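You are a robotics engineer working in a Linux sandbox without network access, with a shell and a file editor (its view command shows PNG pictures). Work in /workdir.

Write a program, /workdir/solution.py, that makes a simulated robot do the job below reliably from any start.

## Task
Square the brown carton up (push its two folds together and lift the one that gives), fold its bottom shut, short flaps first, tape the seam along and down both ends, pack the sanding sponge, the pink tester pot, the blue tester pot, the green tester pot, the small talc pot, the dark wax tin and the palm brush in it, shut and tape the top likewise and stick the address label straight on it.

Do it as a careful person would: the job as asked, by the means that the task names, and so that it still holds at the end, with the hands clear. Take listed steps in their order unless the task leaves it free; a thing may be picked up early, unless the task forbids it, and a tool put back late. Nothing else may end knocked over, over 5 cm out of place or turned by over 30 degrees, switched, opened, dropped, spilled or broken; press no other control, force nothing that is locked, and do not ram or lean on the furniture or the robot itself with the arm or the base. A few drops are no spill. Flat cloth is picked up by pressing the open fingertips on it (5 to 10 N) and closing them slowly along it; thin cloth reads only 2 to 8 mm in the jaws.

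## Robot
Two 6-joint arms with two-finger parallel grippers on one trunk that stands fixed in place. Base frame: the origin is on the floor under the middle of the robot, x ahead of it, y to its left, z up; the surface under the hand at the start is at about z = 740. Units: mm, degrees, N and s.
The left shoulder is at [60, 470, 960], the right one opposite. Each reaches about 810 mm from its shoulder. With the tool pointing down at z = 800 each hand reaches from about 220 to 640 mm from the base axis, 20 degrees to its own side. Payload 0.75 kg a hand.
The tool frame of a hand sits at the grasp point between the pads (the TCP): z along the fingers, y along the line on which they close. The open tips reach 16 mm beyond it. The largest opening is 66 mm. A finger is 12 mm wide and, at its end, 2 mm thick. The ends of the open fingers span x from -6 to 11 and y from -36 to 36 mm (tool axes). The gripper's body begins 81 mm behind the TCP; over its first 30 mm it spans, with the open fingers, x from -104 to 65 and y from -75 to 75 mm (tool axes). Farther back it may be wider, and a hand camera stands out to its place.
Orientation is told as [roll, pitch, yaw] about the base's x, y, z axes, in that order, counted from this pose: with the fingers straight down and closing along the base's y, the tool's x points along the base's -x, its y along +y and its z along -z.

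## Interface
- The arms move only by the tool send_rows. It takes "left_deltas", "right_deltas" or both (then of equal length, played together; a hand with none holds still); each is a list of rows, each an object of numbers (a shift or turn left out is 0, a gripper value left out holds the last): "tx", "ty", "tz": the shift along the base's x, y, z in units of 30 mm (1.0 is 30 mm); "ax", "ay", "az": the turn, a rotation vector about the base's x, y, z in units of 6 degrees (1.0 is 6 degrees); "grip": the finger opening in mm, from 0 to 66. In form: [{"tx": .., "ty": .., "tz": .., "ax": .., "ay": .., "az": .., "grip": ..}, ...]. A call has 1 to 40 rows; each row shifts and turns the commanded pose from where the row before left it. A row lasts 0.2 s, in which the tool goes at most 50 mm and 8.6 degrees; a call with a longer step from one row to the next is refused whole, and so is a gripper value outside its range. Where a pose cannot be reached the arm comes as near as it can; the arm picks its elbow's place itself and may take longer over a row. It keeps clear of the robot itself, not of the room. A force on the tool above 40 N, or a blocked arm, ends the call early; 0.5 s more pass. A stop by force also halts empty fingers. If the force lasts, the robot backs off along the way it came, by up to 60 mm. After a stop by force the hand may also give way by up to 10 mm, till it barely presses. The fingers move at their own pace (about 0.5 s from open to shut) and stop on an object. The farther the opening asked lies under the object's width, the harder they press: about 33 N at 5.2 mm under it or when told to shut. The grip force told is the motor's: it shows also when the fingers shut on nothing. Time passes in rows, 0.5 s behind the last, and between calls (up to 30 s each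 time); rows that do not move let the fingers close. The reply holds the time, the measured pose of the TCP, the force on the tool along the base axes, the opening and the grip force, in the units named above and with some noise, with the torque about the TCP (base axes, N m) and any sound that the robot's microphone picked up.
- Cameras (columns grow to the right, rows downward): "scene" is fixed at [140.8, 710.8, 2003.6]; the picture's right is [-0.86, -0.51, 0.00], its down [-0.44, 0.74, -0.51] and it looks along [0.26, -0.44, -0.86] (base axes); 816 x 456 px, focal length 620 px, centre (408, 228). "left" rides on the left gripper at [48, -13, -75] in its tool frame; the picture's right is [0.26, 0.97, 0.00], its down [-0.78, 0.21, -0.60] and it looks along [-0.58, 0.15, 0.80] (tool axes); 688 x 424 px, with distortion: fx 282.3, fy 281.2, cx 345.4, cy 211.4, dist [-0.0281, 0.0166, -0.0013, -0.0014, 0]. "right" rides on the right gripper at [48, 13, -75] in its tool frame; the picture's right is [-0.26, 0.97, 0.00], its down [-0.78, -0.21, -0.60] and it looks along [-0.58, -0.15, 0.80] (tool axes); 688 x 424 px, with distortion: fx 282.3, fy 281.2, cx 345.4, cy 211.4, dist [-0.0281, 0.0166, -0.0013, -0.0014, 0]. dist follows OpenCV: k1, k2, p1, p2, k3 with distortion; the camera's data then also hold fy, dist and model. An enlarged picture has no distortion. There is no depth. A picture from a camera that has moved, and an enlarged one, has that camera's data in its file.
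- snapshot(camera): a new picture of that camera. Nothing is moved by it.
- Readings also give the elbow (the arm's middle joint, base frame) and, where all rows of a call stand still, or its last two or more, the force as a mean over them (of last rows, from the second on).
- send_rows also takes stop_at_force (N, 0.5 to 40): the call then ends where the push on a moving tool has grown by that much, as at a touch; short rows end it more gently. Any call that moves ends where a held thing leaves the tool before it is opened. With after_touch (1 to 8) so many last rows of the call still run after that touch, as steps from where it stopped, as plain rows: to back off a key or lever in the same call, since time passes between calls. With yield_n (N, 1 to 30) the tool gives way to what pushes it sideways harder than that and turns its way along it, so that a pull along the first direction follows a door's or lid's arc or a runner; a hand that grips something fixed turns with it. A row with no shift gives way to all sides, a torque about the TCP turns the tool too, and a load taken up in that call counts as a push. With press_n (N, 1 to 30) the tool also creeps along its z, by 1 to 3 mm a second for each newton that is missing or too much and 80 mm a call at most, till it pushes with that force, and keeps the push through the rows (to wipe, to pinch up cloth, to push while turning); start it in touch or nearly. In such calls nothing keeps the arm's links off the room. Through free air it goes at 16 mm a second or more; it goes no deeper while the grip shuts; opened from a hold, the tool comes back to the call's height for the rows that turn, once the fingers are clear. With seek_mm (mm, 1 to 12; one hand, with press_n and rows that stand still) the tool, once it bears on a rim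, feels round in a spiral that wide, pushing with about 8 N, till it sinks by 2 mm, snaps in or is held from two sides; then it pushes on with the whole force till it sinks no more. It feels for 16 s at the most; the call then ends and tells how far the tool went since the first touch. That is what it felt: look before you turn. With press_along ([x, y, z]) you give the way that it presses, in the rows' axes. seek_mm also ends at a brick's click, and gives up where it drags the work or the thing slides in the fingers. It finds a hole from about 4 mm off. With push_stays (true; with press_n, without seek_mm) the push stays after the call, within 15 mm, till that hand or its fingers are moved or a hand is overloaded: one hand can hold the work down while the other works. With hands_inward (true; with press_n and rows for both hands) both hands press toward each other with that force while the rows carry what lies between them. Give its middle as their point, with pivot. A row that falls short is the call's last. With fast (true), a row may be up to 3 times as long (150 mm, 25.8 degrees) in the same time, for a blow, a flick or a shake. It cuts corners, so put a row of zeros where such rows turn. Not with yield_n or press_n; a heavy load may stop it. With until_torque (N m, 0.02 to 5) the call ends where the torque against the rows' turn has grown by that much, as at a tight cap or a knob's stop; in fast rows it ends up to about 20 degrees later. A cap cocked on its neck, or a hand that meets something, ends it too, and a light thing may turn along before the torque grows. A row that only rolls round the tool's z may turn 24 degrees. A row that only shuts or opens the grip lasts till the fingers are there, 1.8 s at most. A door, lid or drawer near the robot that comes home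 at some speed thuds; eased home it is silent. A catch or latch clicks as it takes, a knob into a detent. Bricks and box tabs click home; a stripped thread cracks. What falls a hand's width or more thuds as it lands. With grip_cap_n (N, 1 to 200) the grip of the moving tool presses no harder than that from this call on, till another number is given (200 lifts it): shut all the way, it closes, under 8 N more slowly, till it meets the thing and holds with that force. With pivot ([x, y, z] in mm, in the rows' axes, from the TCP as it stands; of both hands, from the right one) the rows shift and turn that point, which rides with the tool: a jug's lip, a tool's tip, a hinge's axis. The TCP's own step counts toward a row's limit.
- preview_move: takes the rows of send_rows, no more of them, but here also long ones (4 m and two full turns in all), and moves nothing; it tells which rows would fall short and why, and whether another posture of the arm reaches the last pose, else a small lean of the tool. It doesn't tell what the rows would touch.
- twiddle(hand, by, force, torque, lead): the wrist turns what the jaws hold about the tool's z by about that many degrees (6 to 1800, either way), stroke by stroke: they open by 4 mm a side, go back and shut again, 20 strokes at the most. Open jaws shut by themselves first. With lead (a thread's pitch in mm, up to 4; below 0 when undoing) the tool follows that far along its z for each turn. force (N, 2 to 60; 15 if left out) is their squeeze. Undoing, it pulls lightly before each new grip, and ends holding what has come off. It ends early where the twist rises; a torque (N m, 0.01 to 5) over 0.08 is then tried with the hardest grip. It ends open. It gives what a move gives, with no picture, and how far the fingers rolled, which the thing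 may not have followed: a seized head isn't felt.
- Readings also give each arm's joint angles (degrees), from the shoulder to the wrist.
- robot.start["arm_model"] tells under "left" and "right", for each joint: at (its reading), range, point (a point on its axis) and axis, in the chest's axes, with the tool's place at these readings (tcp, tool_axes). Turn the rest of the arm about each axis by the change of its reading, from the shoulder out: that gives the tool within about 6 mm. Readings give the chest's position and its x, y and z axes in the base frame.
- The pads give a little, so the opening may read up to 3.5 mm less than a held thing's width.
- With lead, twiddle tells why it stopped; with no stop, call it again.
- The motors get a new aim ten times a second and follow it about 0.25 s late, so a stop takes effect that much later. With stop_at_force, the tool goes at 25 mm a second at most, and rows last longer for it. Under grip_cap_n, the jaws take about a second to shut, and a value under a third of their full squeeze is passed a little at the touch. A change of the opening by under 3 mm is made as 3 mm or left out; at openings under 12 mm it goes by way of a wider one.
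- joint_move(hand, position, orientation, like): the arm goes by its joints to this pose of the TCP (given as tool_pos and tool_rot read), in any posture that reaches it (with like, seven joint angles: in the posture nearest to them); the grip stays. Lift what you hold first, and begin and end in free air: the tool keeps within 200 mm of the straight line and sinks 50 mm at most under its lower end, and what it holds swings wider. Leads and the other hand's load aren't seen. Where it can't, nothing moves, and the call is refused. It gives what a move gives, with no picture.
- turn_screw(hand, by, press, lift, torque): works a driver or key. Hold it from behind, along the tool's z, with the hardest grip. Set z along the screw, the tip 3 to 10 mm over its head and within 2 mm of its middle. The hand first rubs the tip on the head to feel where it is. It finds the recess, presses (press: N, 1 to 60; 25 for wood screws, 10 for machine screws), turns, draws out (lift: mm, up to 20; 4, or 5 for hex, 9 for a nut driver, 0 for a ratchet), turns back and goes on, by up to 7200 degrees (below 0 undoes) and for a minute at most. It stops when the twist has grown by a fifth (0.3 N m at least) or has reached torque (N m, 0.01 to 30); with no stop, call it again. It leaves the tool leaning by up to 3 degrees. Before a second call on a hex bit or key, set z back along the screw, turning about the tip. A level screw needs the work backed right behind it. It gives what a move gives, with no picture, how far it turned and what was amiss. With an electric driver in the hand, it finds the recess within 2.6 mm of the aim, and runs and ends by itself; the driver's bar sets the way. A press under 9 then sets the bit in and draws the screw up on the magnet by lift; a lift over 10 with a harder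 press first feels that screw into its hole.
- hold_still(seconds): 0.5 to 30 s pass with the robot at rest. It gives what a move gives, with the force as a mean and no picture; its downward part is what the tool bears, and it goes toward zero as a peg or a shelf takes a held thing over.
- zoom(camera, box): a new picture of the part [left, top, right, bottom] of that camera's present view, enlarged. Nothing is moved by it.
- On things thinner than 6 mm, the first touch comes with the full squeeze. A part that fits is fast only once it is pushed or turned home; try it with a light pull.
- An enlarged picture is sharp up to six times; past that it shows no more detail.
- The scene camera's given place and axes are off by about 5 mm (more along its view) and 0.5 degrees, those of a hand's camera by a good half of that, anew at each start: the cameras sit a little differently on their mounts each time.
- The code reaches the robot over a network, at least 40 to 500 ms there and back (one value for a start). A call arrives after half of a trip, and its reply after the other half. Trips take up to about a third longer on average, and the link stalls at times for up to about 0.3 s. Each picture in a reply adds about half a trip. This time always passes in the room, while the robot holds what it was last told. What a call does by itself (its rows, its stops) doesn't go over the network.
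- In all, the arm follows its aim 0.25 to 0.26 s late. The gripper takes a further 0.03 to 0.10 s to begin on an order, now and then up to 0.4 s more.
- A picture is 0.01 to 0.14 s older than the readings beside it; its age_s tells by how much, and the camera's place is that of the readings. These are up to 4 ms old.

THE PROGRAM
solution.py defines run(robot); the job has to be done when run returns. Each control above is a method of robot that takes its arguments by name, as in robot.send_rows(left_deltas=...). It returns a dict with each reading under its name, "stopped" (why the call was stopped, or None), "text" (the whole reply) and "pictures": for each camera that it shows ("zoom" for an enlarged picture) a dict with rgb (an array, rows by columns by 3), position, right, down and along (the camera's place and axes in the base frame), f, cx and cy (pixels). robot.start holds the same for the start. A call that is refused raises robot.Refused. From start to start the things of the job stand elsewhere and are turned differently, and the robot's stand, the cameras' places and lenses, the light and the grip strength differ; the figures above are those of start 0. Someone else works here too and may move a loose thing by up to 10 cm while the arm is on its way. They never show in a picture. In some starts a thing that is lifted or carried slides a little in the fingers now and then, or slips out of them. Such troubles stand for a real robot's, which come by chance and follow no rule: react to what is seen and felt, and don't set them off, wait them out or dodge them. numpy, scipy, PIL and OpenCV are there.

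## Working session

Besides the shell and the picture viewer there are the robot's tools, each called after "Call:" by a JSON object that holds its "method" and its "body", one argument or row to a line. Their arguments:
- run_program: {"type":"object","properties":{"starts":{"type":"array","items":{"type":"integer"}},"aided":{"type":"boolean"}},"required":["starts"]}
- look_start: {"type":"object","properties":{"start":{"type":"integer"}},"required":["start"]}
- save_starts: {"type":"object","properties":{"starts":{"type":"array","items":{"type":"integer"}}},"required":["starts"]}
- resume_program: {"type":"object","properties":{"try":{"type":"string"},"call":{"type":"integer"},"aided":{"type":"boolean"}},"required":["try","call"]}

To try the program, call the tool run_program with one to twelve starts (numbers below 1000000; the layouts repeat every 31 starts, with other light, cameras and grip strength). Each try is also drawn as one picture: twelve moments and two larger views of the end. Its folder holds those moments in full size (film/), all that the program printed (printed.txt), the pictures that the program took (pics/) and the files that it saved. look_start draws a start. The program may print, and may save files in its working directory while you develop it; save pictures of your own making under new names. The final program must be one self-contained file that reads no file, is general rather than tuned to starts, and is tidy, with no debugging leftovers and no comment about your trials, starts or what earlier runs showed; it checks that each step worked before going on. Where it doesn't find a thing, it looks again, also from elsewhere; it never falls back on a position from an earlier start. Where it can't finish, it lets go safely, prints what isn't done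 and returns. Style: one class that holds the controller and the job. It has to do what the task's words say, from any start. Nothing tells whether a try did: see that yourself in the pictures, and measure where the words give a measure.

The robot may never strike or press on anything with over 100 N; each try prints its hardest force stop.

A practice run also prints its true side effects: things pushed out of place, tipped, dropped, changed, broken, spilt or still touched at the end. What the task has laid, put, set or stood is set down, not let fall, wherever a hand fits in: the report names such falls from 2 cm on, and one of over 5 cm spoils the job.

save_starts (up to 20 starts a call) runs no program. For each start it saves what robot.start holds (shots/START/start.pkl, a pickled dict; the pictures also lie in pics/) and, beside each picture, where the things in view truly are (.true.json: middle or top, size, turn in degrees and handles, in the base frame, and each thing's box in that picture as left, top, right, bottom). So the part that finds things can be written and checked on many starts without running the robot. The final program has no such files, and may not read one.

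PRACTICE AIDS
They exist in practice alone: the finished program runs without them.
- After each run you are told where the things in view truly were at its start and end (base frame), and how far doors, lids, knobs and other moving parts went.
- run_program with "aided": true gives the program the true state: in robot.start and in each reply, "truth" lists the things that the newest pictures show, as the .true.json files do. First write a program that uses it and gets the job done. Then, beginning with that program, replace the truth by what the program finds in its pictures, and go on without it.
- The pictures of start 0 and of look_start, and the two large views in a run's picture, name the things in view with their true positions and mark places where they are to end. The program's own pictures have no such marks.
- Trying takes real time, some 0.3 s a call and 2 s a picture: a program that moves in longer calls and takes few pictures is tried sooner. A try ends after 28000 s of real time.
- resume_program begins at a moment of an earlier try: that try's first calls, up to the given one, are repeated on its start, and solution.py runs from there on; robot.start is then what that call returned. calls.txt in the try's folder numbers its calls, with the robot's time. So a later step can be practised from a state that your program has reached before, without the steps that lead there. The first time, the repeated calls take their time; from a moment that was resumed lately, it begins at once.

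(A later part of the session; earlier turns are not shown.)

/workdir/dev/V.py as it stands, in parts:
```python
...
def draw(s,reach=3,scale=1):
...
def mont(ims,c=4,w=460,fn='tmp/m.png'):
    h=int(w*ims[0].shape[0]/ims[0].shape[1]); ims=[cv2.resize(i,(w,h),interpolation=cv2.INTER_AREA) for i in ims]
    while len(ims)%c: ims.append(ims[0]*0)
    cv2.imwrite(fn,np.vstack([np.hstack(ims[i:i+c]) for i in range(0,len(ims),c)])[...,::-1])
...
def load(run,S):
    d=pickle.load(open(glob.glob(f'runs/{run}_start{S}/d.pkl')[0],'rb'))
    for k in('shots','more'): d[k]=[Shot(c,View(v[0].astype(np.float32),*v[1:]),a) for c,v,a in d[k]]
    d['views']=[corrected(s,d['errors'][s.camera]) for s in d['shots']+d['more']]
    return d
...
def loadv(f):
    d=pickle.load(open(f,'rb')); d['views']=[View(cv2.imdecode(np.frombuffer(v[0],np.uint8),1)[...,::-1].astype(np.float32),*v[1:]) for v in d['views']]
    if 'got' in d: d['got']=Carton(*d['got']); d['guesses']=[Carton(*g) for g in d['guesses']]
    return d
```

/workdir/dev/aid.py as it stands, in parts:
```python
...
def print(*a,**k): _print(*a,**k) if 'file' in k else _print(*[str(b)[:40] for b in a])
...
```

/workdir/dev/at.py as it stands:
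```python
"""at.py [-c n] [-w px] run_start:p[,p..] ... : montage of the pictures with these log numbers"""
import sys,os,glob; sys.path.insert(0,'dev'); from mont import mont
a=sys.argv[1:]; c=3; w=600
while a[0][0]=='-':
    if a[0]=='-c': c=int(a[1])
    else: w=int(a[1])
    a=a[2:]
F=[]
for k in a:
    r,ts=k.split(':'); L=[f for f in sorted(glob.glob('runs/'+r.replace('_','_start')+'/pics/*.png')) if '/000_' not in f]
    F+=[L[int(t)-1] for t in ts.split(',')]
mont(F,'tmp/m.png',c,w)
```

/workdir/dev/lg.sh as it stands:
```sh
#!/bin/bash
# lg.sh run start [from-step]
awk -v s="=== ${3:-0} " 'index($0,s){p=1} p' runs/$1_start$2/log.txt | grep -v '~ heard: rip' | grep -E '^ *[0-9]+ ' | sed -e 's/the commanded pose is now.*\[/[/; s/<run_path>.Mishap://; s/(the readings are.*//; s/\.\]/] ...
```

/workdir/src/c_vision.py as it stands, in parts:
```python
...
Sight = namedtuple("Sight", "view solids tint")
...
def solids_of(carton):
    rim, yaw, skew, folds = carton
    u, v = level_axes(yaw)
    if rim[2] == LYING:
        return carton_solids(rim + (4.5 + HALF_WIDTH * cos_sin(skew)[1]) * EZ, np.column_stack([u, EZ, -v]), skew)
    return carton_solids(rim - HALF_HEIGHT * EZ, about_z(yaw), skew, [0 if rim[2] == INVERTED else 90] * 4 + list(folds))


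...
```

```bash
cd /workdir; cat src/s_pack.py src/r_turn.py; dev/lg.sh 084 14 6 | cut -c1-150 | head -50; dev/lg.sh 084 8 15 | head -12
```

```text
    # ---- Packing ----

    def spread_flaps(self):
        """Bends all four flaps of the upright carton outward to a funnel."""
        spot = self.carry_by_short_flaps()

        def both(fold, radius=50.0):
            return {hand: short_flap_grip(spot, -90, hand, fold, -20, radius) for hand in HANDS}

        self.move(both(-25), both(-50), step=10, rest=15)
        self.move(both(-24), step=10)
        self.grip(left=30, right=30)
        self.move(both(-24, 120), step=20)
        self.expect(folds=np.array([-24.0, -24.0, *self.carton.folds[2:]]))
        self.bend_long_flaps_out(55)

    def grasp_for(self, name, leans):
        """The left hand's best pose on one of the goods, with a lean among the given ones, and how easy it is."""
        good, found = GOODS[name], self.goods[name]

        def rated(turned, lean):
            tip = found.place - BITE * EZ + heading(turned) * (SPONGE_OFFSET if good.hue is None else 0)
            frame = tilted(heading(turned), heading(turned + 90), lean, 0, 1)
            fingers = tip + np.outer([-38, 38], frame[:, 1])
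            room = min(self.room_at(fingers, name).min(), block_distance(fingers, self.blocks["carton"]).min() + 4)
            ease = self.ease("left", [backed((tip + 40 * EZ, frame), 60), (tip, frame)], 0, ("goods", "carton", "arm"))
            body = self.clearance({"left": postures("left", (tip, frame))[0]}, "goods", "arm")
            return 0.5 * min(ease, 50) + 2 * min(room, 20) - 0.5 * abs(lean - leans[0]) + 3 * min(ease - 20, body, 0), ease, (tip, frame)

        turns = (found.yaw, found.yaw + 180) if good.hue is None else range(0, 360, 15)
        return max((rated(turned, lean) for turned in turns for lean in leans), key=lambda rating: rating[0])[1:]

    def pick(self, name, leans):
        """Lifts one of the goods with the left hand; gives its foot as seen from the fingertips."""
        good = GOODS[name]
        for _ in range(3):
            _, grasp = self.grasp_for(name, leans)
            if margin(postures("left", grasp)[0]) < 0:
                raise Mishap(f"the {name} is out of reach")
            self.swing({"left": backed(shifted(grasp, 40 * EZ), 40)}, {"left": 66})
            self.move({"left": shifted(grasp, 42 * EZ)})
            seen = spot_good(name, [self.view("left")], self.goods[name].place, 60, self.may_hold_goods)
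            self.dev_found(name, seen)
            if norm(seen.place - self.goods[name].place) < 22 and seen.score > 0.2:
                break
            self.shift(left=50 * EZ)
            self.find_good(name)
        else:
            raise Mishap(f"the {name} is not where it seems to be")
        across, off = grasp[1][:, 1], seen.place - self.goods[name].place
        off = off if grasp[1][2, 2] < -0.85 else across * (off @ across)
        grasp, self.goods[name] = shifted(grasp, off), self.goods[name]._replace(place=self.goods[name].place + off)
        self.move({"left": shifted(grasp, 27 * EZ)})
        self.settle("left")
        self.move({"left": grasp}, step=10)
        self.settle("left", tries=1)
        self.grip(18, left=0)
        tip, tool = self.pose("left")
        hold = tool.T @ (at_height(self.goods[name].place, TABLE) - tip) * [1, 0, 1]
        self.carried["left"] = [np.array([[*(hold + tool.T @ EZ * good.height / 2), 54.0 if good.hue is None else 36.0]])]
        self.set_down = lambda: self.put_down(name, grasp)
        self.shift(left=110 * EZ)
        self.dev_rep(name, 'left')
        self.check_held(name)
        return hold

    def check_held(self, name):
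        if self.gap("left") < 0.55 * GOODS[name].width:
            self.unburden()
            self.find_good(name)
            raise Mishap(f"the {name} is not in the hand")

    def put_down(self, name, grasp):
        """Stands what the left hand holds on the bench, with the hand at this pose."""
        self.swing({"left": shifted(grasp, 90 * EZ)})
        self.move({"left": shifted(grasp, 14 * EZ)}, step=15)
        self.settle("left")
        self.move({"left": shifted(grasp, -2 * EZ)}, step=4, rest=1)
        self.grip(left=GOODS[name].width + 10)
        self.unburden()
        self.move({"left": shifted(grasp, 35 * EZ)}, {"left": backed(shifted(grasp, 60 * EZ), 40)}, step=12)

    def draw_nearer(self, name):
        """Slides one of the goods toward the left shoulder under the fingertips."""
        top = self.goods[name].place
        pull = unit(at_height(SHOULDER["left"] - top, 0))
        self.hover_to_dab(top)
        self.move(dab(top + 10 * EZ), step=15)
        self.settle("left", tries=1)
        self.move(dab(top - 2 * EZ, 5), dab(top - 2 * EZ + 70 * pull, 5), dab(top + 70 * pull + 90 * EZ), step=8)
        self.find_good(name)

    def relocate(self, name):
        """Moves one of the goods to a free place that the left hand reaches well."""
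        leans = (10, -10, 25, -25, 38, -38, 50, -50)
        if GOODS[name].hue is None and self.grasp_for(name, leans)[0] < -8:
            self.draw_nearer(name)
        self.pick(name, leans)
        found, (tip, frame) = self.goods[name], shifted(self.planned("left"), -110 * EZ)
        places = np.array([(x, y, found.place[2]) for x in np.arange(max(self.bench[0, 0] + 45, 235), self.bench[1, 0] - 75, 12)
                           for y in np.arange(self.bench[1, 1] - 500, self.bench[1, 1] - 25, 12)])
        options = []
        for spin in range(0, 360, 30):
            parts = discs(name, Found(places, found.yaw + spin, 0))
            room = np.min([np.minimum(self.room_at(middles, name), 3 * (self.out_of_the_way(middles) - radius) + 20 + radius) - radius
                           for middles, radius in parts], axis=0)
            worth = np.minimum(room, 34) - 0.05 * np.abs(np.linalg.norm((places - SHOULDER["left"])[:, :2], axis=1) - 340)
            for k in np.argsort(-worth)[:40:5]:
                pose = (places[k] + about_z(spin) @ (tip - found.place), about_z(spin) @ frame)
                fingers = pose[0] + np.outer([-1, 1], pose[1][:, 1]) * (GOODS[name].width / 2 + 10)
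                ease = self.ease("left", [shifted(pose, 90 * EZ), pose], 0, ("goods", "arm"))
                options.append((worth[k] + 0.1 * min(ease, 50) + 3 * min(ease - 20, 0) + 2 * min(self.room_at(fingers, name).min() - 15, 0),
                                Found(places[k], found.yaw + spin, found.score), pose))
        _, self.goods[name], pose = max(options, key=lambda option: option[0])
        self.dev_log('relocate', name, found.place, self.goods[name].place, _)
        self.put_down(name, pose)

    def pack(self, name):
        good = GOODS[name]
        leans = good.lean + np.array([0, -10, 10])
        if self.grasp_for(name, leans)[0] < 14:
            self.relocate(name)
        hold = self.pick(name, leans)
        self.find_carton(hands=("right",))
        rim, yaw = self.carton[:2]
        u, v = level_axes(yaw)
        camera, across = level_axes(yaw + good.camera)
        inward = across * (-1 if (good.place[0] * u + good.place[1] * v) @ across > 0 else 1)
        frame = tilted(camera, inward, good.lean, good.tilt, 1)

        def at(place, height):
            foot = at_height(rim + place[0] * u + place[1] * v, FLOOR + good.width / 2 * cos_sin(good.tilt)[1] + height)
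            return {"left": (foot - frame @ hold, frame)}

        homeward = unit(at_height(SHOULDER["left"] - rim, 0))
        above = {"left": (at_height(at(good.entry, 110)["left"][0], 1000), turn(np.cross(EZ, homeward) * 15) @ frame)}
        self.swing(above)
        self.check_held(name)
        self.move(at(good.entry, 110), at(good.entry, 60), step=18)
        self.settle("left", tries=1)
        self.move(at(good.entry, 7), step=10)
        self.move(at(good.place, 6), at(good.place, 1), step=6)
        self.dev_rep('placed', 'left')
        self.grip(left=good.width + 8)
        self.unburden()
        del self.goods[name]
        self.move({"left": backed(at(good.place, 4)["left"], 30)}, step=8)
        self.move(at(good.entry, 110), above, step=18)
        self.dev_contents()

    def gather(self):
        """Pushes the tall goods together in the carton's middle with the open fingers."""
        self.find_carton(hands=("right",))
        u, v = level_axes(self.carton.yaw)

        def at(along, z, lean):
            return {"left": (at_height(self.carton.rim + along * u, z), tilted(u, v, lean, 0, -1))}

        self.swing(at(-10, 990, -15), {"left": 58})
        self.move(at(-30, 890, 0), at(-80, 825, 24), step=18)
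        self.settle("left", tries=1)
        self.move(at(-84, 768, 26), at(-46, 768, 8), at(-56, 775, 12), step=7)
        self.move(at(-45, 830, 5), at(-30, 890, 0), at(-10, 990, -15), step=18)
        self.dev_contents()
        self.find_carton()

    # ---- Turning over ----

    def turn_over(self):
        """Takes two opposite corners between the open fingers, rolls the carton over and sets it on its bottom."""
        if self.carton.rim[2] == UPRIGHT:
            return
        spot, last = self.work_spot(UPRIGHT), -80.0
        high, down = at_height(spot, 950), at_height(spot, TABLE + 78)
        rim, yaw = self.approach(lambda rim, yaw: shifted_way(corner_pinch(rim - 74.5 * EZ, yaw - bearing(CORNER), 0, 35, off=65), 30 * EZ), 50)
        low, first = rim - 74.5 * EZ, yaw - bearing(CORNER)
        self.move(corner_pinch(low, first, 0, 25, off=45))
        self.settle(*HANDS)
        self.move(corner_pinch(low, first, 0, 25), corner_pinch(low, first, 0, 25, 14), step=6, rest=2)
        self.grip(12, left=40, right=40)
        self.dev_rep('pinched')
        self.set_down = self.lower_carton
        self.doubts = [{"rim": at_height(spot, INVERTED), "yaw": last + bearing(CORNER), "folds": np.full(4, 90.0)},
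                       {"rim": spot, "yaw": last - bearing(CORNER), "folds": np.zeros(4)}]
        self.move(corner_pinch(low + 25 * EZ, first, 0, 25, 14), step=10)
        self.move(corner_pinch(high, last, 0, 0, 14), step=10)
        self.dev_see('up')
        for roll in (60, 120, 180):
            self.move(corner_pinch(high, last, roll, 0, 14), step=15)
        self.dev_see('180')
        self.move(corner_pinch(high - 60 * EZ, last, 180, 25, 14), corner_pinch(down + 15 * EZ, last, 180, 32, 14), step=10)
        self.move(corner_pinch(down - 10 * EZ, last, 180, 32, 12), step=4)
        self.set_down = None
        self.dev_see('down')
        self.move(corner_pinch(down - 10 * EZ, last, 180, 32), grips=dict.fromkeys(HANDS, 54), grip_cap_n=200)
        self.move(corner_pinch(down, last, 180, 32, off=40), shifted_way(corner_pinch(down, last, 180, 45, off=75), 120 * EZ), step=15)
        self.expect(skew=90.0, **self.doubts[1])
        self.find_carton(self.doubts[0])
        if self.carton.rim[2] != UPRIGHT:
            raise Mishap("the carton is not on its bottom")
1046 === 6 spread the top's flaps: call 469 real 1584 cpu 30
1051 approach v30 [374 22] -112 sk 91 [1 1 2 1] sh 0.37 | [374 22 797] yaw -112 V+ tilt 0 th 88 
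1057 pinched l [421 139 899] err [-1 -1 -2] F [-1 1 4] gap 2.4 r [325 -90 900] err [-1 0 -0] F [-3 -4 -0] gap 2.6
1094 find v31 [369 18] -94 sk 93 [-24 -24 -17 -17] sh 0.42 | [368 17 798] yaw -94 V+ tilt 0 th 88 ft-18 bt-16 lt-24 rt-24
1094 === 7 pack the sanding sponge: call 490 real 1641 cpu 31
1100 sanding sponge [584 353] -90 sc 0.89 err [3 -0] -87.0
1110 sanding sponge l [585 380 853] err [1 3 -3] F [2 -0 -5] gap 37.7
1112 find v32 [369 18] -94 sk 93 [-22 -24 -16 -15] sh 0.37 | [369 17 798] yaw -94 V+ tilt 0 th 88 ft-18 bt-16 rt-24
1127 placed l [354 -66 765] err [1 -0 0] F [-8 12 2] gap 37.7
1134 === 8 pack the pink tester pot: call 511 real 1680 cpu 31
1139 pink tester pot [334 363] 0 sc 0.85 err [7 4] 
1147 pink tester pot l [335 364 876] err [1 1 1] F [1 -1 -6] gap 41.8
1148 find v33 [369 18] -94 sk 94 [-21 -24 -17 -16] sh 0.29 | [368 17 798] yaw -94 V+ tilt 0 th 88 ft-18 bt-16 lt-24 rt-24
1161 placed l [320 2 773] err [-1 1 -5] F [0 -0 -0] gap 41.8
1168 === 9 pack the blue tester pot: call 530 real 1712 cpu 32
1174 blue tester pot [399 418] 0 sc 0.90 err [8 5] 
1183 blue tester pot l [400 420 876] err [0 2 1] F [1 -1 -6] gap 41.3
1184 find v34 [370 18] -94 sk 93 [-22 -24 -17 -14] sh 0.37 | [368 17 798] yaw -94 V+ tilt 0 th 88 ft-18 bt-16 lt-24 rt-24
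1198 placed l [417 -4 780] err [3 0 1] F [-5 6 2] gap 41.3
1205 === 10 pack the green tester pot: call 550 real 1751 cpu 32
1211 green tester pot [586 435] 0 sc 0.75 err [2 -6] 
1221 green tester pot l [586 437 871] err [0 3 -4] F [2 1 -6] gap 42.5
1222 find v35 [369 18] -94 sk 93 [-22 -24 -17 -15] sh 0.42 | [369 17 798] yaw -94 V+ tilt 0 th 88 ft-18 bt-16 rt-24
1236 placed l [370 -3 773] err [2 -0 0] F [-7 9 4] gap 42.5
1243 === 11 pack the small talc pot: call 570 real 1790 cpu 33
1257 small talc pot [304 519] 0 sc 0.02 err [13 1] 
1273 small talc pot [298 521] 0 sc 0.85 err [7 3] 
1280 small talc pot [304 519] 0 sc 0.02 err [13 1] 
1296 small talc pot [298 521] 0 sc 0.86 err [7 3] 
1303 small talc pot [304 519] 0 sc 0.02 err [13 1] 
1319 small talc pot [298 521] 0 sc 0.87 err [7 3] 
1319 >> trouble p148 [367 17 798] yaw -92 V+ tilt 0 th 90 bt-16 rt-24
1319 !! LET GO the small talc pot is not where it seems to be ['pack', 'pick']
1330 find v36 [369 18] -94 sk 93 [-24 -24 -16 -17] sh 0.42 | [369 17 798] yaw -94 V+ tilt 0 th 88 ft-18 bt-16 lt-24 rt-24
1342 small talc pot [304 517] 0 sc 0.01 err [13 -1] 
1357 small talc pot [298 521] 0 sc 0.86 err [7 3] 
1365 small talc pot [304 519] 0 sc 0.02 err [13 1] 
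1380 small talc pot [298 521] 0 sc 0.85 err [7 3] 
1388 small talc pot [304 519] 0 sc 0.02 err [13 1] 
1404 small talc pot [298 521] 0 sc 0.86 err [7 3] 
1404 >> trouble p164 [368 17 798] yaw -94 V+ tilt 0 th 88 ft-18 bt-16 rt-24
1404 !! LET GO the small talc pot is not where it seems to be ['pack', 'pick']
1410 st
1410 END real 1937.79
 918 === 15 shut and tape the top: call 423 real 1356 cpu 26
 926 approach v28 [369 22] -95 sk 93 [-22 -6 -16 -19] sh 0.38 | [367 21 798] yaw -95 V+ tilt 0 th 88 bt-17 lt-24 rt-24
 964 tucked l [374 107 795] err [-2 -6 -0] F [-1 -0 2] gap 40.0 r [359 -63 797] err [-1 6 2] F [-2 -0 2] gap 40.0
 973 find v29 [368 21] -95 sk 92 [88 39 -16 -19] sh 0.43 | [368 21 797] yaw -95 V+ tilt 0 th 88 ft-19 bt-17 lt93 rt90
 973 >> trouble p112 [368 21 797] yaw -95 V+ tilt 0 th 88 ft-19 bt-17 lt93 rt90
 973 !! LET GO a short flap has sprung up again ['seal', 'tuck_short_flaps']
 981 find v30 [368 22] -95 sk 92 [88 39 -16 -18] sh 0.46 | [368 21 797] yaw -95 V+ tilt 0 th 88 ft-19 bt-17 lt93 rt90
 987 approach v31 [367 19] -95 sk 93 [88 39 -15 -16] sh 0.37 | [368 21 797] yaw -95 V+ tilt 0 th 88 ft-19 bt-17 lt93 rt90
1025 tucked l [374 106 796] err [-2 -6 0] F [-2 -0 2] gap 40.0 r [360 -64 797] err [0 6 1] F [-2 -1 2] gap 40.0
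1034 find v32 [368 21] -95 sk 92 [88 38 -17 -18] sh 0.45 | [368 21 797] yaw -95 V+ tilt 0 th 88 ft-19 bt-17 lt93 rt91
1034 >> trouble p122 [368 21 797] yaw -95 V+ tilt 0 th 88 ft-19 bt-17 lt93 rt91
1034 !! LET GO a short flap has sprung up again ['seal', 'tuck_short_flaps']
```

```bash
cd /workdir; cat > tmp/t.py <<'E'
exec(open('dev/V.py').read())
ims=[]
for r in ('084_start14','084_start15'):
    S=pickle.load(open(f'runs/{r}/cal.pkl','rb')); c,v,a=S[-1]; ims.append(cv2.imdecode(np.frombuffer(v[0],np.uint8),1)[...,::-1].copy())
L=[f for f in sorted(glob.glob('runs/084_start14/pics/*.png')) if '/000_' not in f]
print(L[132:140])
ims.append(cv2.imread(L[132])[...,::-1].copy())
d=loadv(glob.glob('runs/084_start8/v029*')[0])
ims+=[draw(Sight(v,solids_of(d['got']),brownness)) for v in d['views']]
mont(ims,3,640)
E
python3 tmp/t.py
```

```text
['runs/084_start14/pics/607_left.png', 'runs/084_start14/pics/616_right.png', 'runs/084_start14/pics/617_zoom.png', 'runs/084_start14/pics/628_left.png', 'runs/084_start14/pics/631_left.png', 'runs/084_start14/pics/633_left.png', 'runs/084_start14/pics/634_zoom.png', 'runs/084_start14/pics/638_left.png']
```

View /workdir/tmp/m.png

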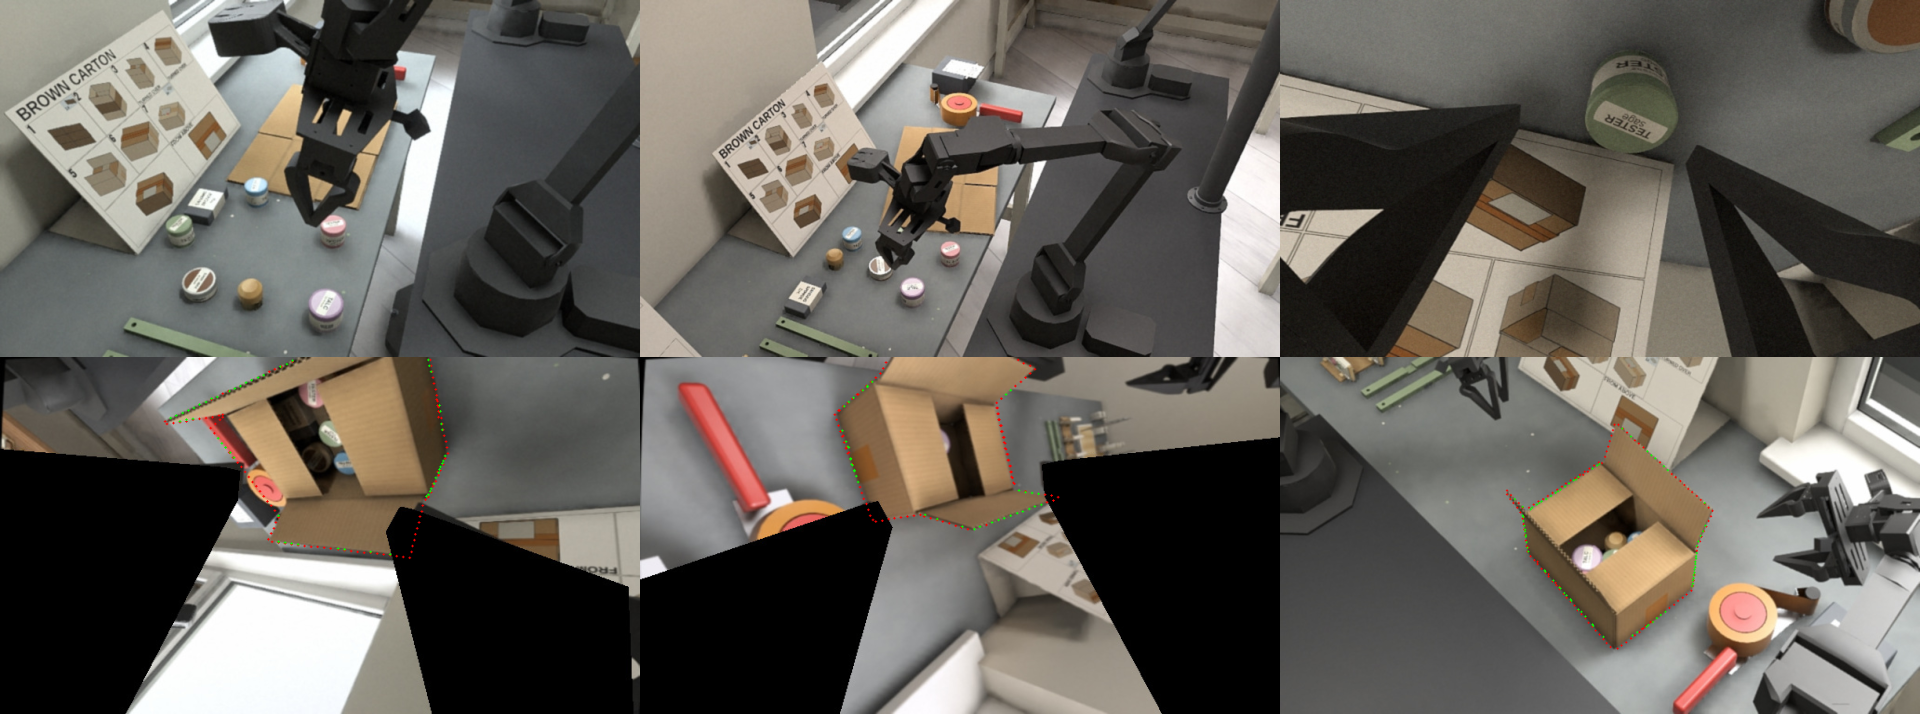

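```bash
cd /workdir; dev/lg.sh 084 7 3 | grep -v -E 'roller|approach' | cut -c1-170 | head -64; python3 dev/at.py -c 3 -w 600 084_14:136 084_7:54,61; cat tmp/plan.py; cat tmp/p6.py | head -40
```

```text
 213 === 3 crease the bottom's short flaps: call 105 real 322 cpu 13
 224 pinched l [365 171 981] err [-1 1 -2] F [-2 4 2] gap 2.6 r [369 -79 982] err [0 0 -1] F [-2 -2 2] gap 2.6
 247 find v8 [362 48] -86 sk 85 [12 12 1 1] sh 0.48 | [359 47 881] yaw -86 V- tilt 0 th 84 lb12 rb11
 247 === 4 shut and tape the bottom: call 125 real 376 cpu 14
 288 tucked l [354 134 880] err [-2 -5 2] F [-1 0 1] gap 40.0 r [366 -38 879] err [-3 5 1] F [-2 -1 2] gap 39.6
 297 find v10 [362 47] -84 sk 88 [90 90 -1 -0] sh 0.35 | [359 47 881] yaw -86 V- tilt 0 th 88 lb92 rb93
 309 pinched l [444 103 968] err [2 2 -1] F [-9 7 -0] gap 2.6 r [282 -19 981] err [-1 0 -3] F [-0 -1 6] gap 2.4
 309 taping spot 420 20 -30 -13.77
 316 !! limit right [41.4 50.4 17 21.4 117.5 80.6] ['seal', 'shut_long_flaps', 'take_long_flaps', 'move']
 323 !! stopped stopped in row 19 (right hand): the force on the tool passed its limit at 40 N 
 328 !! stopped stopped in row 9 (right hand): the held thing left the tool; the commanded pose is now the measured one
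 350 >> shut p56 [402 -30 881] yaw -22 V- tilt 0 th 88 fb53 bb12 lb92 rb92
 350 shut l [390 55 942] err [9 12 3] F [0 5 16] gap 29.4 r [438 -53 1028] err [2 -1 8] F [2 2 -4] gap 0.0
 353 find v12 [409 -26] -21 sk 88 [90 89 90 15] sh 0.35 | [402 -30 881] yaw -22 V- tilt 0 th 88 fb53 bb12 lb92 rb92
 353 >> trouble p59 [402 -30 881] yaw -22 V- tilt 0 th 88 fb53 bb12 lb92 rb92
 353 !! LET GO the long flaps are not down ['seal', 'shut_long_flaps']
 361 find v13 [401 -28] -21 sk 87 [88 84 88 10] sh 0.48 | [398 -29 881] yaw -21 V- tilt 0 th 88 fb53 bb10 lb92 rb92
 370 pinched l [389 62 968] err [2 0 -1] F [-2 2 5] gap 3.0 r [425 -286 1074] err [1 1 14] F [9 -1 -1] gap 65.8
 394 >> shut p65 [400 -33 881] yaw -19 V- tilt 0 th 88 fb90 bb90 lb96 rb92
 394 shut l [364 -5 941] err [5 7 1] F [-6 12 26] gap 29.0 r [426 -99 1016] err [-2 -1 -4] F [2 2 -5] gap 0.0
 397 find v15 [404 -31] -19 sk 87 [90 89 93 93] sh 0.32 | [400 -33 881] yaw -19 V- tilt 0 th 88 fb90 bb90 lb96 rb92
 397 --- gun: call 195
 406 tape gun [563 -196] 14 sc 0.06 err [7 -11] 2.0
 417 tape gun [556 -228] 12 sc 0.66 err [0 -38] 2.0
 437 gun r [381 -231 748] err [5 2 4] F [-4 -4 8] gap 21.8
 437 !! stopped stopped in row 10 (right hand): the held thing left the tool; the commanded pose is now the measured one
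 452 gauge [0 0 0 0 0 0] [0 0 0]
 528 !! limit right [57.5 18.8 17.6 4 93.1 -16 ] ['seal', 'return_gun', 'shift', 'move']
 530 taped False []
 536 find v17 [407 -41] -18 sk 87 [90 84 56 56] sh 0.43 | [403 -43 881] yaw -18 V- tilt 0 th 88 fb53 bb54 lb92 rb92
 536 tape seen [-0 0 nan]
 536 >> trouble p79 [403 -43 881] yaw -18 V- tilt 0 th 88 fb53 bb54 lb92 rb92
 536 !! LET GO the tape has not taken ['seal']
 544 find v18 [407 -41] -19 sk 87 [87 84 54 56] sh 0.43 | [403 -43 881] yaw -18 V- tilt 0 th 88 fb53 bb54 lb92 rb92
 556 >> shut p85 [402 -46 881] yaw -18 V- tilt 0 th 88 fb90 bb90 lb92 rb92
 556 shut l [362 -24 941] err [-2 3 1] F [2 -8 26] gap 28.4 r [370 -291 1055] err [-3 0 -5] F [5 -1 -2] gap 66.0
 557 find v20 [406 -44] -18 sk 87 [90 89 93 92] sh 0.26 | [402 -46 881] yaw -18 V- tilt 0 th 88 fb90 bb90 lb92 rb92
 562 find v21 [406 -42] -19 sk 87 [90 90 91 94] sh 0.28 | [402 -46 881] yaw -18 V- tilt 0 th 88 fb90 bb90 lb92 rb92
 562 --- gun: call 284
 571 tape gun [560 -227] 14 sc 0.01 err [34 21] 32.0
 583 tape gun [531 -196] 33 sc 0.70 err [8 2] 32.0
 594 !! limit right [34.6 8.5 149.2 -176.7 17.9 -2 ] ['take_gun', 'take_gun', 'grasp_gun', 'move']
 595 !! limit right [34.6 8.5 149.2 -176.7 17.9 -2 ] ['seal', 'take_gun', 'take_gun', 'grasp_gun']
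 595 !! short right row 1 (row 1: joint 4 at its end (1 is at the shoulder); short by 4.0 mm and 2.0 degrees) ['seal', 'take_gun', 'take_gun', 'grasp_gun']
 596 !! limit right [34.5 23.4 146.6 -178 30.1 -0.5] ['take_gun', 'take_gun', 'grasp_gun', 'move']
 598 !! limit right [34.5 23.4 146.6 -178 30.1 -0.5] ['seal', 'take_gun', 'take_gun', 'grasp_gun']
 598 !! short right row 1 (row 1: joint 4 at its end (1 is at the shoulder); short by 4.0 mm and 3.0 degrees) ['seal', 'take_gun', 'take_gun', 'grasp_gun']
 599 !! limit right [34.5 25.4 145.7 -178.1 31.2 -0.4] ['take_gun', 'take_gun', 'grasp_gun', 'move']
 602 gun r [371 -267 747] err [5 -3 3] F [-8 -2 8] gap 23.4
 602 !! limit right [27.8 -12 145.5 -332.8 7.3 149 ] ['seal', 'take_gun', 'take_gun', 'move']
 608 !! limit right [27.8 -12.3 145.3 -325.3 7.8 149.8] ['seal', 'tape', 'swing', 'glide']
 623 gauge [-6.6 0.4 3.7 -1.1 11.1 -1.6] [0 0.2 0.1]
 660 ~ heard: snap
 703 !! limit right [34.5 16.3 146.7 182.5 23.2 -1.1] ['persist', 'seal', 'return_gun', 'move']
 703 !! short right row 1 (row 1: the arm can't take that pose from this posture; short by 6.0 mm and 0.0 degrees) ['persist', 'seal', 'return_gun', 'move']
 703 !! limit right [34.5 16.3 146.7 182.5 23.2 -1.1] ['persist', 'seal', 'return_gun', 'move']
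 703 !! short right row 1 (row 1: the arm can't take that pose from this posture; short by 23.0 mm and 1.0 degrees) ['persist', 'seal', 'return_gun', 'move']
 704 !! limit right [34.5 16.3 146.7 182.5 23.2 -1.1] ['persist', 'seal', 'return_gun', 'move']
 704 !! short right row 1 (row 1: the arm can't take that pose from this posture; short by 32.0 mm and 2.0 degrees) ['persist', 'seal', 'return_gun', 'move']
 705 !! limit right [34.5 16.3 146.7 182.5 23.2 -1.1] ['persist', 'seal', 'return_gun', 'move']
 705 !! short right row 1 (row 1: the arm can't take that pose from this posture; short by 43.0 mm and 2.0 degrees) ['persist', 'seal', 'return_gun', 'move']
 706 !! limit right [34.5 16.3 146.7 182.5 23.2 -1.1] ['persist', 'seal', 'return_gun', 'move']
 706 !! short right row 1 (row 1: the arm can't take that pose from this posture; short by 44.0 mm and 2.0 degrees) ['persist', 'seal', 'return_gun', 'move']
 707 >> trouble p99 [403 -44 881] yaw -18 V- tilt 0 th 88 fb90 bb90
import sys,glob,time; sys.path.insert(0,'dev')
exec(open('dev/V.py').read().split('def draw')[0].replace('[a-l]','[a-y]')); import json
def truth(s):
    T={}
    for f in glob.glob(f'shots/{s}/pics/*.true.json'):
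        for t in json.load(open(f))['things']: T[t['name']]=t
    return T
class P(CartonPacker):
    def __init__(s,S):
        T=truth(S); s.goal={h:postures(h,(np.array([280.0,-SIDE[h]*620,1090.0]),axes(leaning(EX,15),-EX)))[0] for h in HANDS}; s.carried={h:[] for h in HANDS}; s.gun_hold=GUN_HOLD
        s.blocks={"deck":DECK}; G=np.array(T['red tape gun']['centre'],float) if 'red tape gun' in T else at_height(T['address label']['centre'],769)+[-58,139,0]
        s.note_gun(Found(at_height(G+[141,-45,0],771),2,1)); roll=s.blocks['roll'][0]
        s.label=Found(np.array(T['address label']['centre'],float),0,1); s.blocks["feeder"]=upright_block(s.label.place+25*EX,0,65,60,815)
        foot=at_height(G+[170,550,0],TABLE); slope=about_y(27); s.leaflet=Found(foot,0,1)
        s.bench=np.array([[roll[0]-248,roll[1]+50],[foot[0],roll[1]+820]]); s.blocks["leaflet"]=(foot+slope@[100,290,150],slope,np.array([100,500,150.0]))
        s.blocks["sill"]=upright_block(roll+427*EX,0,200,1200,815); s.blocks["back"]=upright_block(roll+517*EX,0,200,1200,2000)
        s.goods={k:Found(at_height(T[k]['centre'],TABLE+GOODS[k].height),T[k]['yaw'],1) for k in GOODS if k in T}
        i=T['brown carton inside']; u,v=level_axes(i['yaw']); s.expect(Carton(at_height(np.array(i['top'])+49.5*v+85*u,LYING),i['yaw'],2,np.zeros(4))); s.G=G; s.has='red tape gun' in T
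    def dev_log(s,*a): s.said=a
if __name__=='__main__':
  for S in range(20):
    p=P(S); t=time.time(); n=[k.split()[0] for k in p.goods if min(p.out_of_the_way(m[None])[0]-r for m,r in discs(k,p.goods[k]))<0]
    out=[S,p.has,p.G[:2],'flat',p.carton.rim[:2].round(),p.flat_spot()[:2].round(),n]
    p.goods={}
    for H in (INVERTED,UPRIGHT): sp,yaw=p.taping_spot(H); out.append(np.round(p.said[1:]))
    p.expect(Carton(sp,yaw,90,np.full(4,90.))); p.label_plan(); print(*out,np.round([*p.said[1],p.said[2]]),round(time.time()-t,1))
import sys; sys.argv=['x']; exec(open('tmp/plan.py').read().split("if __name__")[0])
def cp(middle, turned, tilt, askew, off=0.0):
    poses={}
    for hand in HANDS:
        inward=-SIDE[hand]*heading(turned); 
        corner=middle-inward*norm(CORNER); way=about_z(askew[hand])@inward
        frame=turn(np.cross(EZ,way)*tilt)@axes(way,EZ)
        poses[hand]=(corner+22*inward-off*way,frame)
    return poses
def e(hand,x,y,yaw,a):
    low=np.array([x,y,INVERTED-74.5]); first=yaw-bearing(CORNER); A=dict.fromkeys(HANDS,a); r=[]
    for w in (shifted_way(cp(low,first,35,A,65),30*EZ),cp(low,first,25,A)):
        q=postures(hand,w[hand])[0]; r+=[margin(q),1.5*(q[2]-32)]+([170-q[3]%360] if hand=='left' else [])
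    return min(r)
for yaw in (-15,-30,-45,-60):
  print('yaw',yaw)
  for y in (-130,-40,50,120):
    print(y,' '.join('%d:'%x+'/'.join('%d'%max(e(h,x,y,yaw,a) for a in A) for A in ((0,),(-30,-15,0,15,30)) for h in HANDS).rjust(17) for x in (270,330,390,450,510)))
```

View /workdir/tmp/m.png

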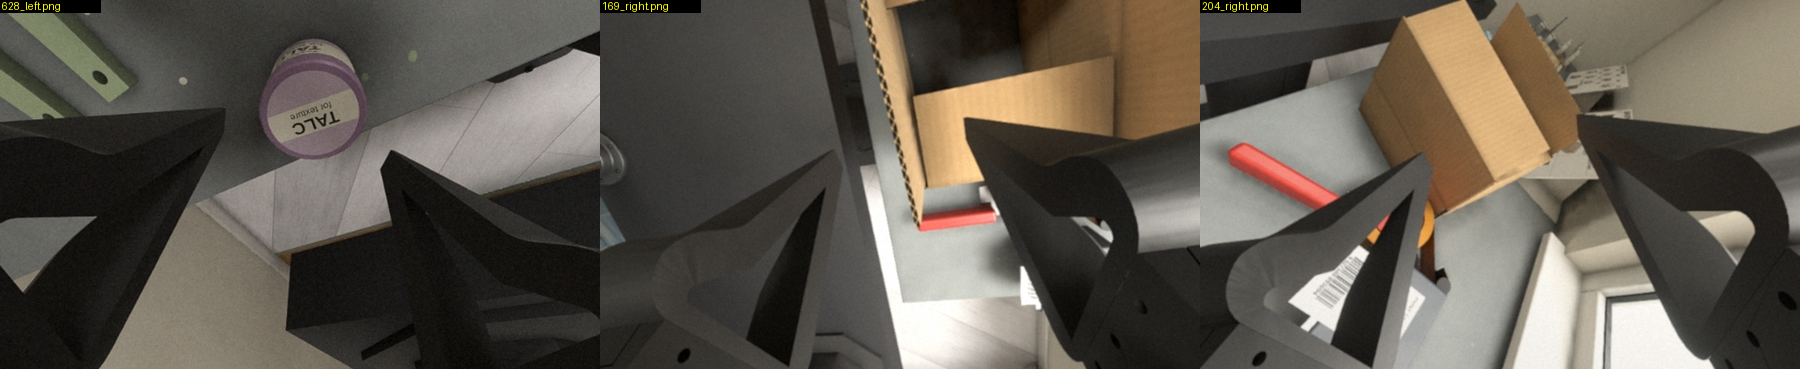

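```bash
cd /workdir && wc -l src/*.py dev/*.py && cat src/q_tape.py
```

```text
   181 src/a_geometry.py
   153 src/b_poses.py
   224 src/c_vision.py
   176 src/d_find.py
   266 src/m_motion.py
   203 src/n_look.py
    61 src/o_plan.py
   306 src/p_fold.py
   176 src/q_tape.py
    35 src/r_turn.py
   166 src/s_pack.py
    92 src/t_label.py
    54 src/u_job.py
     1 dev/L.py
    36 dev/V.py
   126 dev/aid.py
    74 dev/aid_old.py
    26 dev/an1.py
    32 dev/an2.py
    12 dev/at.py
    13 dev/cal1.py
    56 dev/cal2.py
     9 dev/e.py
    28 dev/e1.py
     7 dev/ed.py
    48 dev/fake.py
    13 dev/gun.py
    39 dev/kin.py
    29 dev/lay.py
    62 dev/lib0.py
   167 dev/lib1.py
    10 dev/mk.py
    21 dev/mont.py
    85 dev/ops.py
    14 dev/ortho.py
    51 dev/sq.py
  3052 total

    # ---- Taping ----

    def on_gun(self, roller, frame):
        """The right hand's pose that puts the gun it holds there."""
        return roller + frame @ self.gun_hold[0], frame @ self.gun_hold[1]

    def hold_gun(self, hold):
        self.gun_hold = place, frame = hold
        self.lever["right"] = -frame.T @ place
        self.load["right"] = (GUN_WEIGHT[0], frame.T @ (GUN_WEIGHT[1] - place))
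        self.carried["right"] = [gun_balls(hold)]

    def grasp_gun(self, hold):
        """Closes the right hand on the lying gun's handle."""
        def over(back, up):
            frame = about_z(self.gun.yaw)
            return {"right": (self.gun.place + frame @ (hold[0] + [-back, 0, up]), frame @ hold[1])}

        self.swing(over(25, 125), {"right": 46})
        seen = fit_gun([self.view("right"), self.view("scene", self.blocks["roll"][0], 200)], self.blocks["roll"][0], self.gun.yaw)
        self.dev_found('tape gun', seen)
        if seen.score > 0.18 and norm(seen.place - self.gun.place) < 20:
            self.note_gun(seen)
        else:
            self.find_gun(self.blocks["roll"][0])
            self.swing(over(25, 125), {"right": 46})
        self.move(over(12, 62), step=15)
        self.settle("right")
        self.move(over(12, 25), over(3, 8), step=10)
        self.settle("right")
        self.move(over(0, 1), step=4)
        self.grip(right=0)
        self.dev_rep('gun', 'right')
        if not 10 < self.gap("right") < 26:
            raise Mishap("the hand has missed the gun's handle")

    def slide_gun(self, place, yaw):
        """Slides the lying gun to another place, with the hand upright."""
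        self.grasp_gun(GUN_SLIDE)
        pose = (place + about_z(yaw) @ GUN_SLIDE[0] + EZ, about_z(yaw) @ GUN_SLIDE[1])
        self.move({"right": shifted(self.planned("right"), 3 * EZ)}, {"right": shifted(pose, 3 * EZ)}, step=8)
        self.settle("right")
        self.move({"right": pose}, step=4)
        self.grip(right=46)
        self.note_gun(Found(place, yaw, self.gun.score))
        self.shift(right=120 * EZ - 15 * EX)

    def draw_gun_out(self):
        """Slides a gun that lies too near to the robot's body for the hand to take it aslant."""
        lacking = GUN_NEAREST - self.gun.place[0]
        if lacking > 0:
            self.slide_gun(self.gun.place + (lacking + 10) * EX, self.gun.yaw)

    def put_gun_back(self):
        self.find_gun(self.blocks["roll"][0])
        if norm(self.gun.place - self.gun_home.place) > 20:
            self.slide_gun(*self.gun_home[:2])

    def take_gun(self):
        """Takes the gun by its handle, as near to the roll as the fingers go."""
        self.grasp_gun(GUN_HOLD)
        self.gun_rest, self.set_down = self.planned("right"), self.return_gun
        self.hold_gun(GUN_HOLD)
        del self.blocks["roll"], self.blocks["gun"]
        self.move({"right": shifted(self.gun_rest, 30 * EZ)}, {"right": shifted(self.gun_rest, 150 * EZ - 30 * EY)}, step=15)

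    def return_gun(self):
        if self.gap("right") > 8:
            self.swing({"right": shifted(self.gun_rest, 150 * EZ - 30 * EY)})
            self.move({"right": shifted(self.gun_rest, 35 * EZ)})
            self.settle("right")
            self.move({"right": shifted(self.gun_rest, 2 * EZ)}, step=4)
        self.unburden()
        self.move({"right": self.planned("right")}, rest=2)
        self.grip(right=46)
        self.shift(12, right=25 * EZ - 14 * EX)
        self.shift(right=125 * EZ - 10 * EX)

    def gauge_gun(self):
        """Measures how the gun sits in the hand."""
        (tip, tool), (place, frame) = self.pose("right"), self.gun_hold
        views = [self.view(hand) for hand in HANDS] + [self.view("scene", tip, 200)]

        def hold(p):
            return place + p[:3], turn(p[3:]) @ frame

        def stage(p):
            body = tool @ hold(p)[1].T
            return [Sight(view, gun_solids(tip - body @ hold(p)[0], body), brownness) for view in views]

        values, shares = fit(stage, np.zeros(6), [3, 1, 3, 1.5, 6, 1.5], (14, 10, 6, 3, 3))
        self.dev_gauge(views, values, shares)
        self.hold_gun(hold(values))
        self.dev_gun('gauged')

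    def tape(self):
        """Runs the gun up the far end, along the seam and down the near end; tells whether the strip is whole."""
        top, (u, v) = self.carton.rim + 3.5 * EZ, level_axes(self.carton.yaw)
        wall, depth = CORNER[0] + ROLLER, 52.0

        def at(along, up, lean, inward=0.0, down=0.0, aside=0.0):
            roller = top + along * u + (aside + 0.3 * down) * v + up * EZ
            return {"right": (*self.on_gun(roller, gun_axes(-u, lean)), inward * u - down * EZ)}

        def height():
            tip, tool = self.pose("right")
            return (tip + tool @ self.lever["right"] - top)[2]

        self.swing(at(wall + 36, 20, 14, aside=-60))
        self.move(at(wall + 28, -40, 10))
        self.settle("right")
        self.gauge_gun()
        self.move(at(wall + 15, -depth, 6), step=6)
        self.settle("right")
        self.move(at(wall, -depth, 4), at(wall, -depth, 4, -7), step=5, rest=2)
        face = wall - self.bear("right", 16)
        landing = (wall + face) / 2 - 27
        self.dev_gun('press')
        self.move(at(face, -36, 4, -7), step=5)
        self.sounds.clear()
        self.move(at(face, -12, 4, -7), at(face, 0, 4, -5), at(face, 12, 4, -2), at(face - 3, 24, 4), at(landing, 27, 4), step=5)
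        self.settle("right")
        caught = "rip" in self.sounds
        self.dev_gun('above')
        self.move(at(landing, 18, 4, 0, 2), at(landing - 2, ROLLER, 4, -1, 8), step=4, rest=1)
        self.dev_gun('landed')
        self.move(at(landing - 10, ROLLER, 5, -1, 16), at(50, ROLLER, 10, -1, 16), step=8, rest=2)
        self.dev_gun('50')
        steady = (top + 60 * v + 10 * u, tilted(-u, v, 20, 35, 1))
        top = top + np.clip(height() - ROLLER + 4, 0, 12) * EZ
        self.move({"left": self.planned("left")})
        self.shift(left=25 * EZ)
        self.move({"left": shifted(steady, 20 * EZ - 30 * u)}, grips={"left": 0})
        self.move({"left": shifted(steady, 20 * EZ)}, {"left": steady}, {"left": (*steady, -22 * EZ)}, step=6, rest=2)
        self.move(at(0, ROLLER, 20, -1, 13), at(-95, ROLLER, 48, -1, 12), step=8, rest=2)
        self.dev_gun('-95')
        self.move(at(-116, ROLLER, 49, -1, 9), at(-126, ROLLER + 2, 49), at(-wall - 4, ROLLER, 50), step=5)
        self.settle("right")
        self.dev_gun('past')
        self.move(at(-wall - 4, -10, 60), step=4)
        self.settle("right", tries=1)
        self.move(at(-wall, -10, 60, 6), step=4, rest=1)
        face = self.bear("right", 24) - wall
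        self.dev_gun('below')
        self.move(at(face, -34, 58, 6), step=5, rest=1)
        whole = caught and "snap" not in self.sounds and self.sounds.count("rip") >= 5
        self.move(at(face, -depth, 54, 7), step=5, rest=2)
        depth += np.clip(height() + depth + 2, 0, 12)
        self.move(at(face, -depth, 54, 7), step=5, rest=1)
        face += self.bear("right", 10)
        self.dev_gun('down')
        self.move(*(at(face - out, -depth, lean, 4) for out, lean in ((0, 48), (3, 38), (8, 28))), step=5, rest=2)
        self.move(at(-wall - 35, -depth + 10, 38), step=8)
        self.move(at(-wall - 35, 45, 25), step=12)
        whole = whole and self.sounds[-1] == "snap"
        self.dev_gun('off')
        self.move({"left": self.planned("left")})
        self.shift(left=90 * EZ + 120 * EY)
        self.move(at(-60, 60, 10, aside=-60), step=15)
        return whole

    def seal(self):
        """Shuts the long flaps and tapes them."""
        if min(self.carton.folds[:2]) < 55:
            self.tuck_short_flaps()
        self.draw_gun_out()
        self.shut_long_flaps()
        self.take_gun()
        whole = self.tape()
        self.return_gun()
        self.dev_log('taped', whole, self.sounds)
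        views = self.find_carton(*({"folds": np.array([90, 90, *longs], float)} for longs in ((50, 50), (50, 90), (90, 50))))
        self.dev_log('tape seen', tape_seen(views, self.carton))
        if not whole or min(self.carton.folds[2:]) < 70 or np.any(tape_seen(views, self.carton) < 0.04):
            raise Mishap("the tape has not taken")
```

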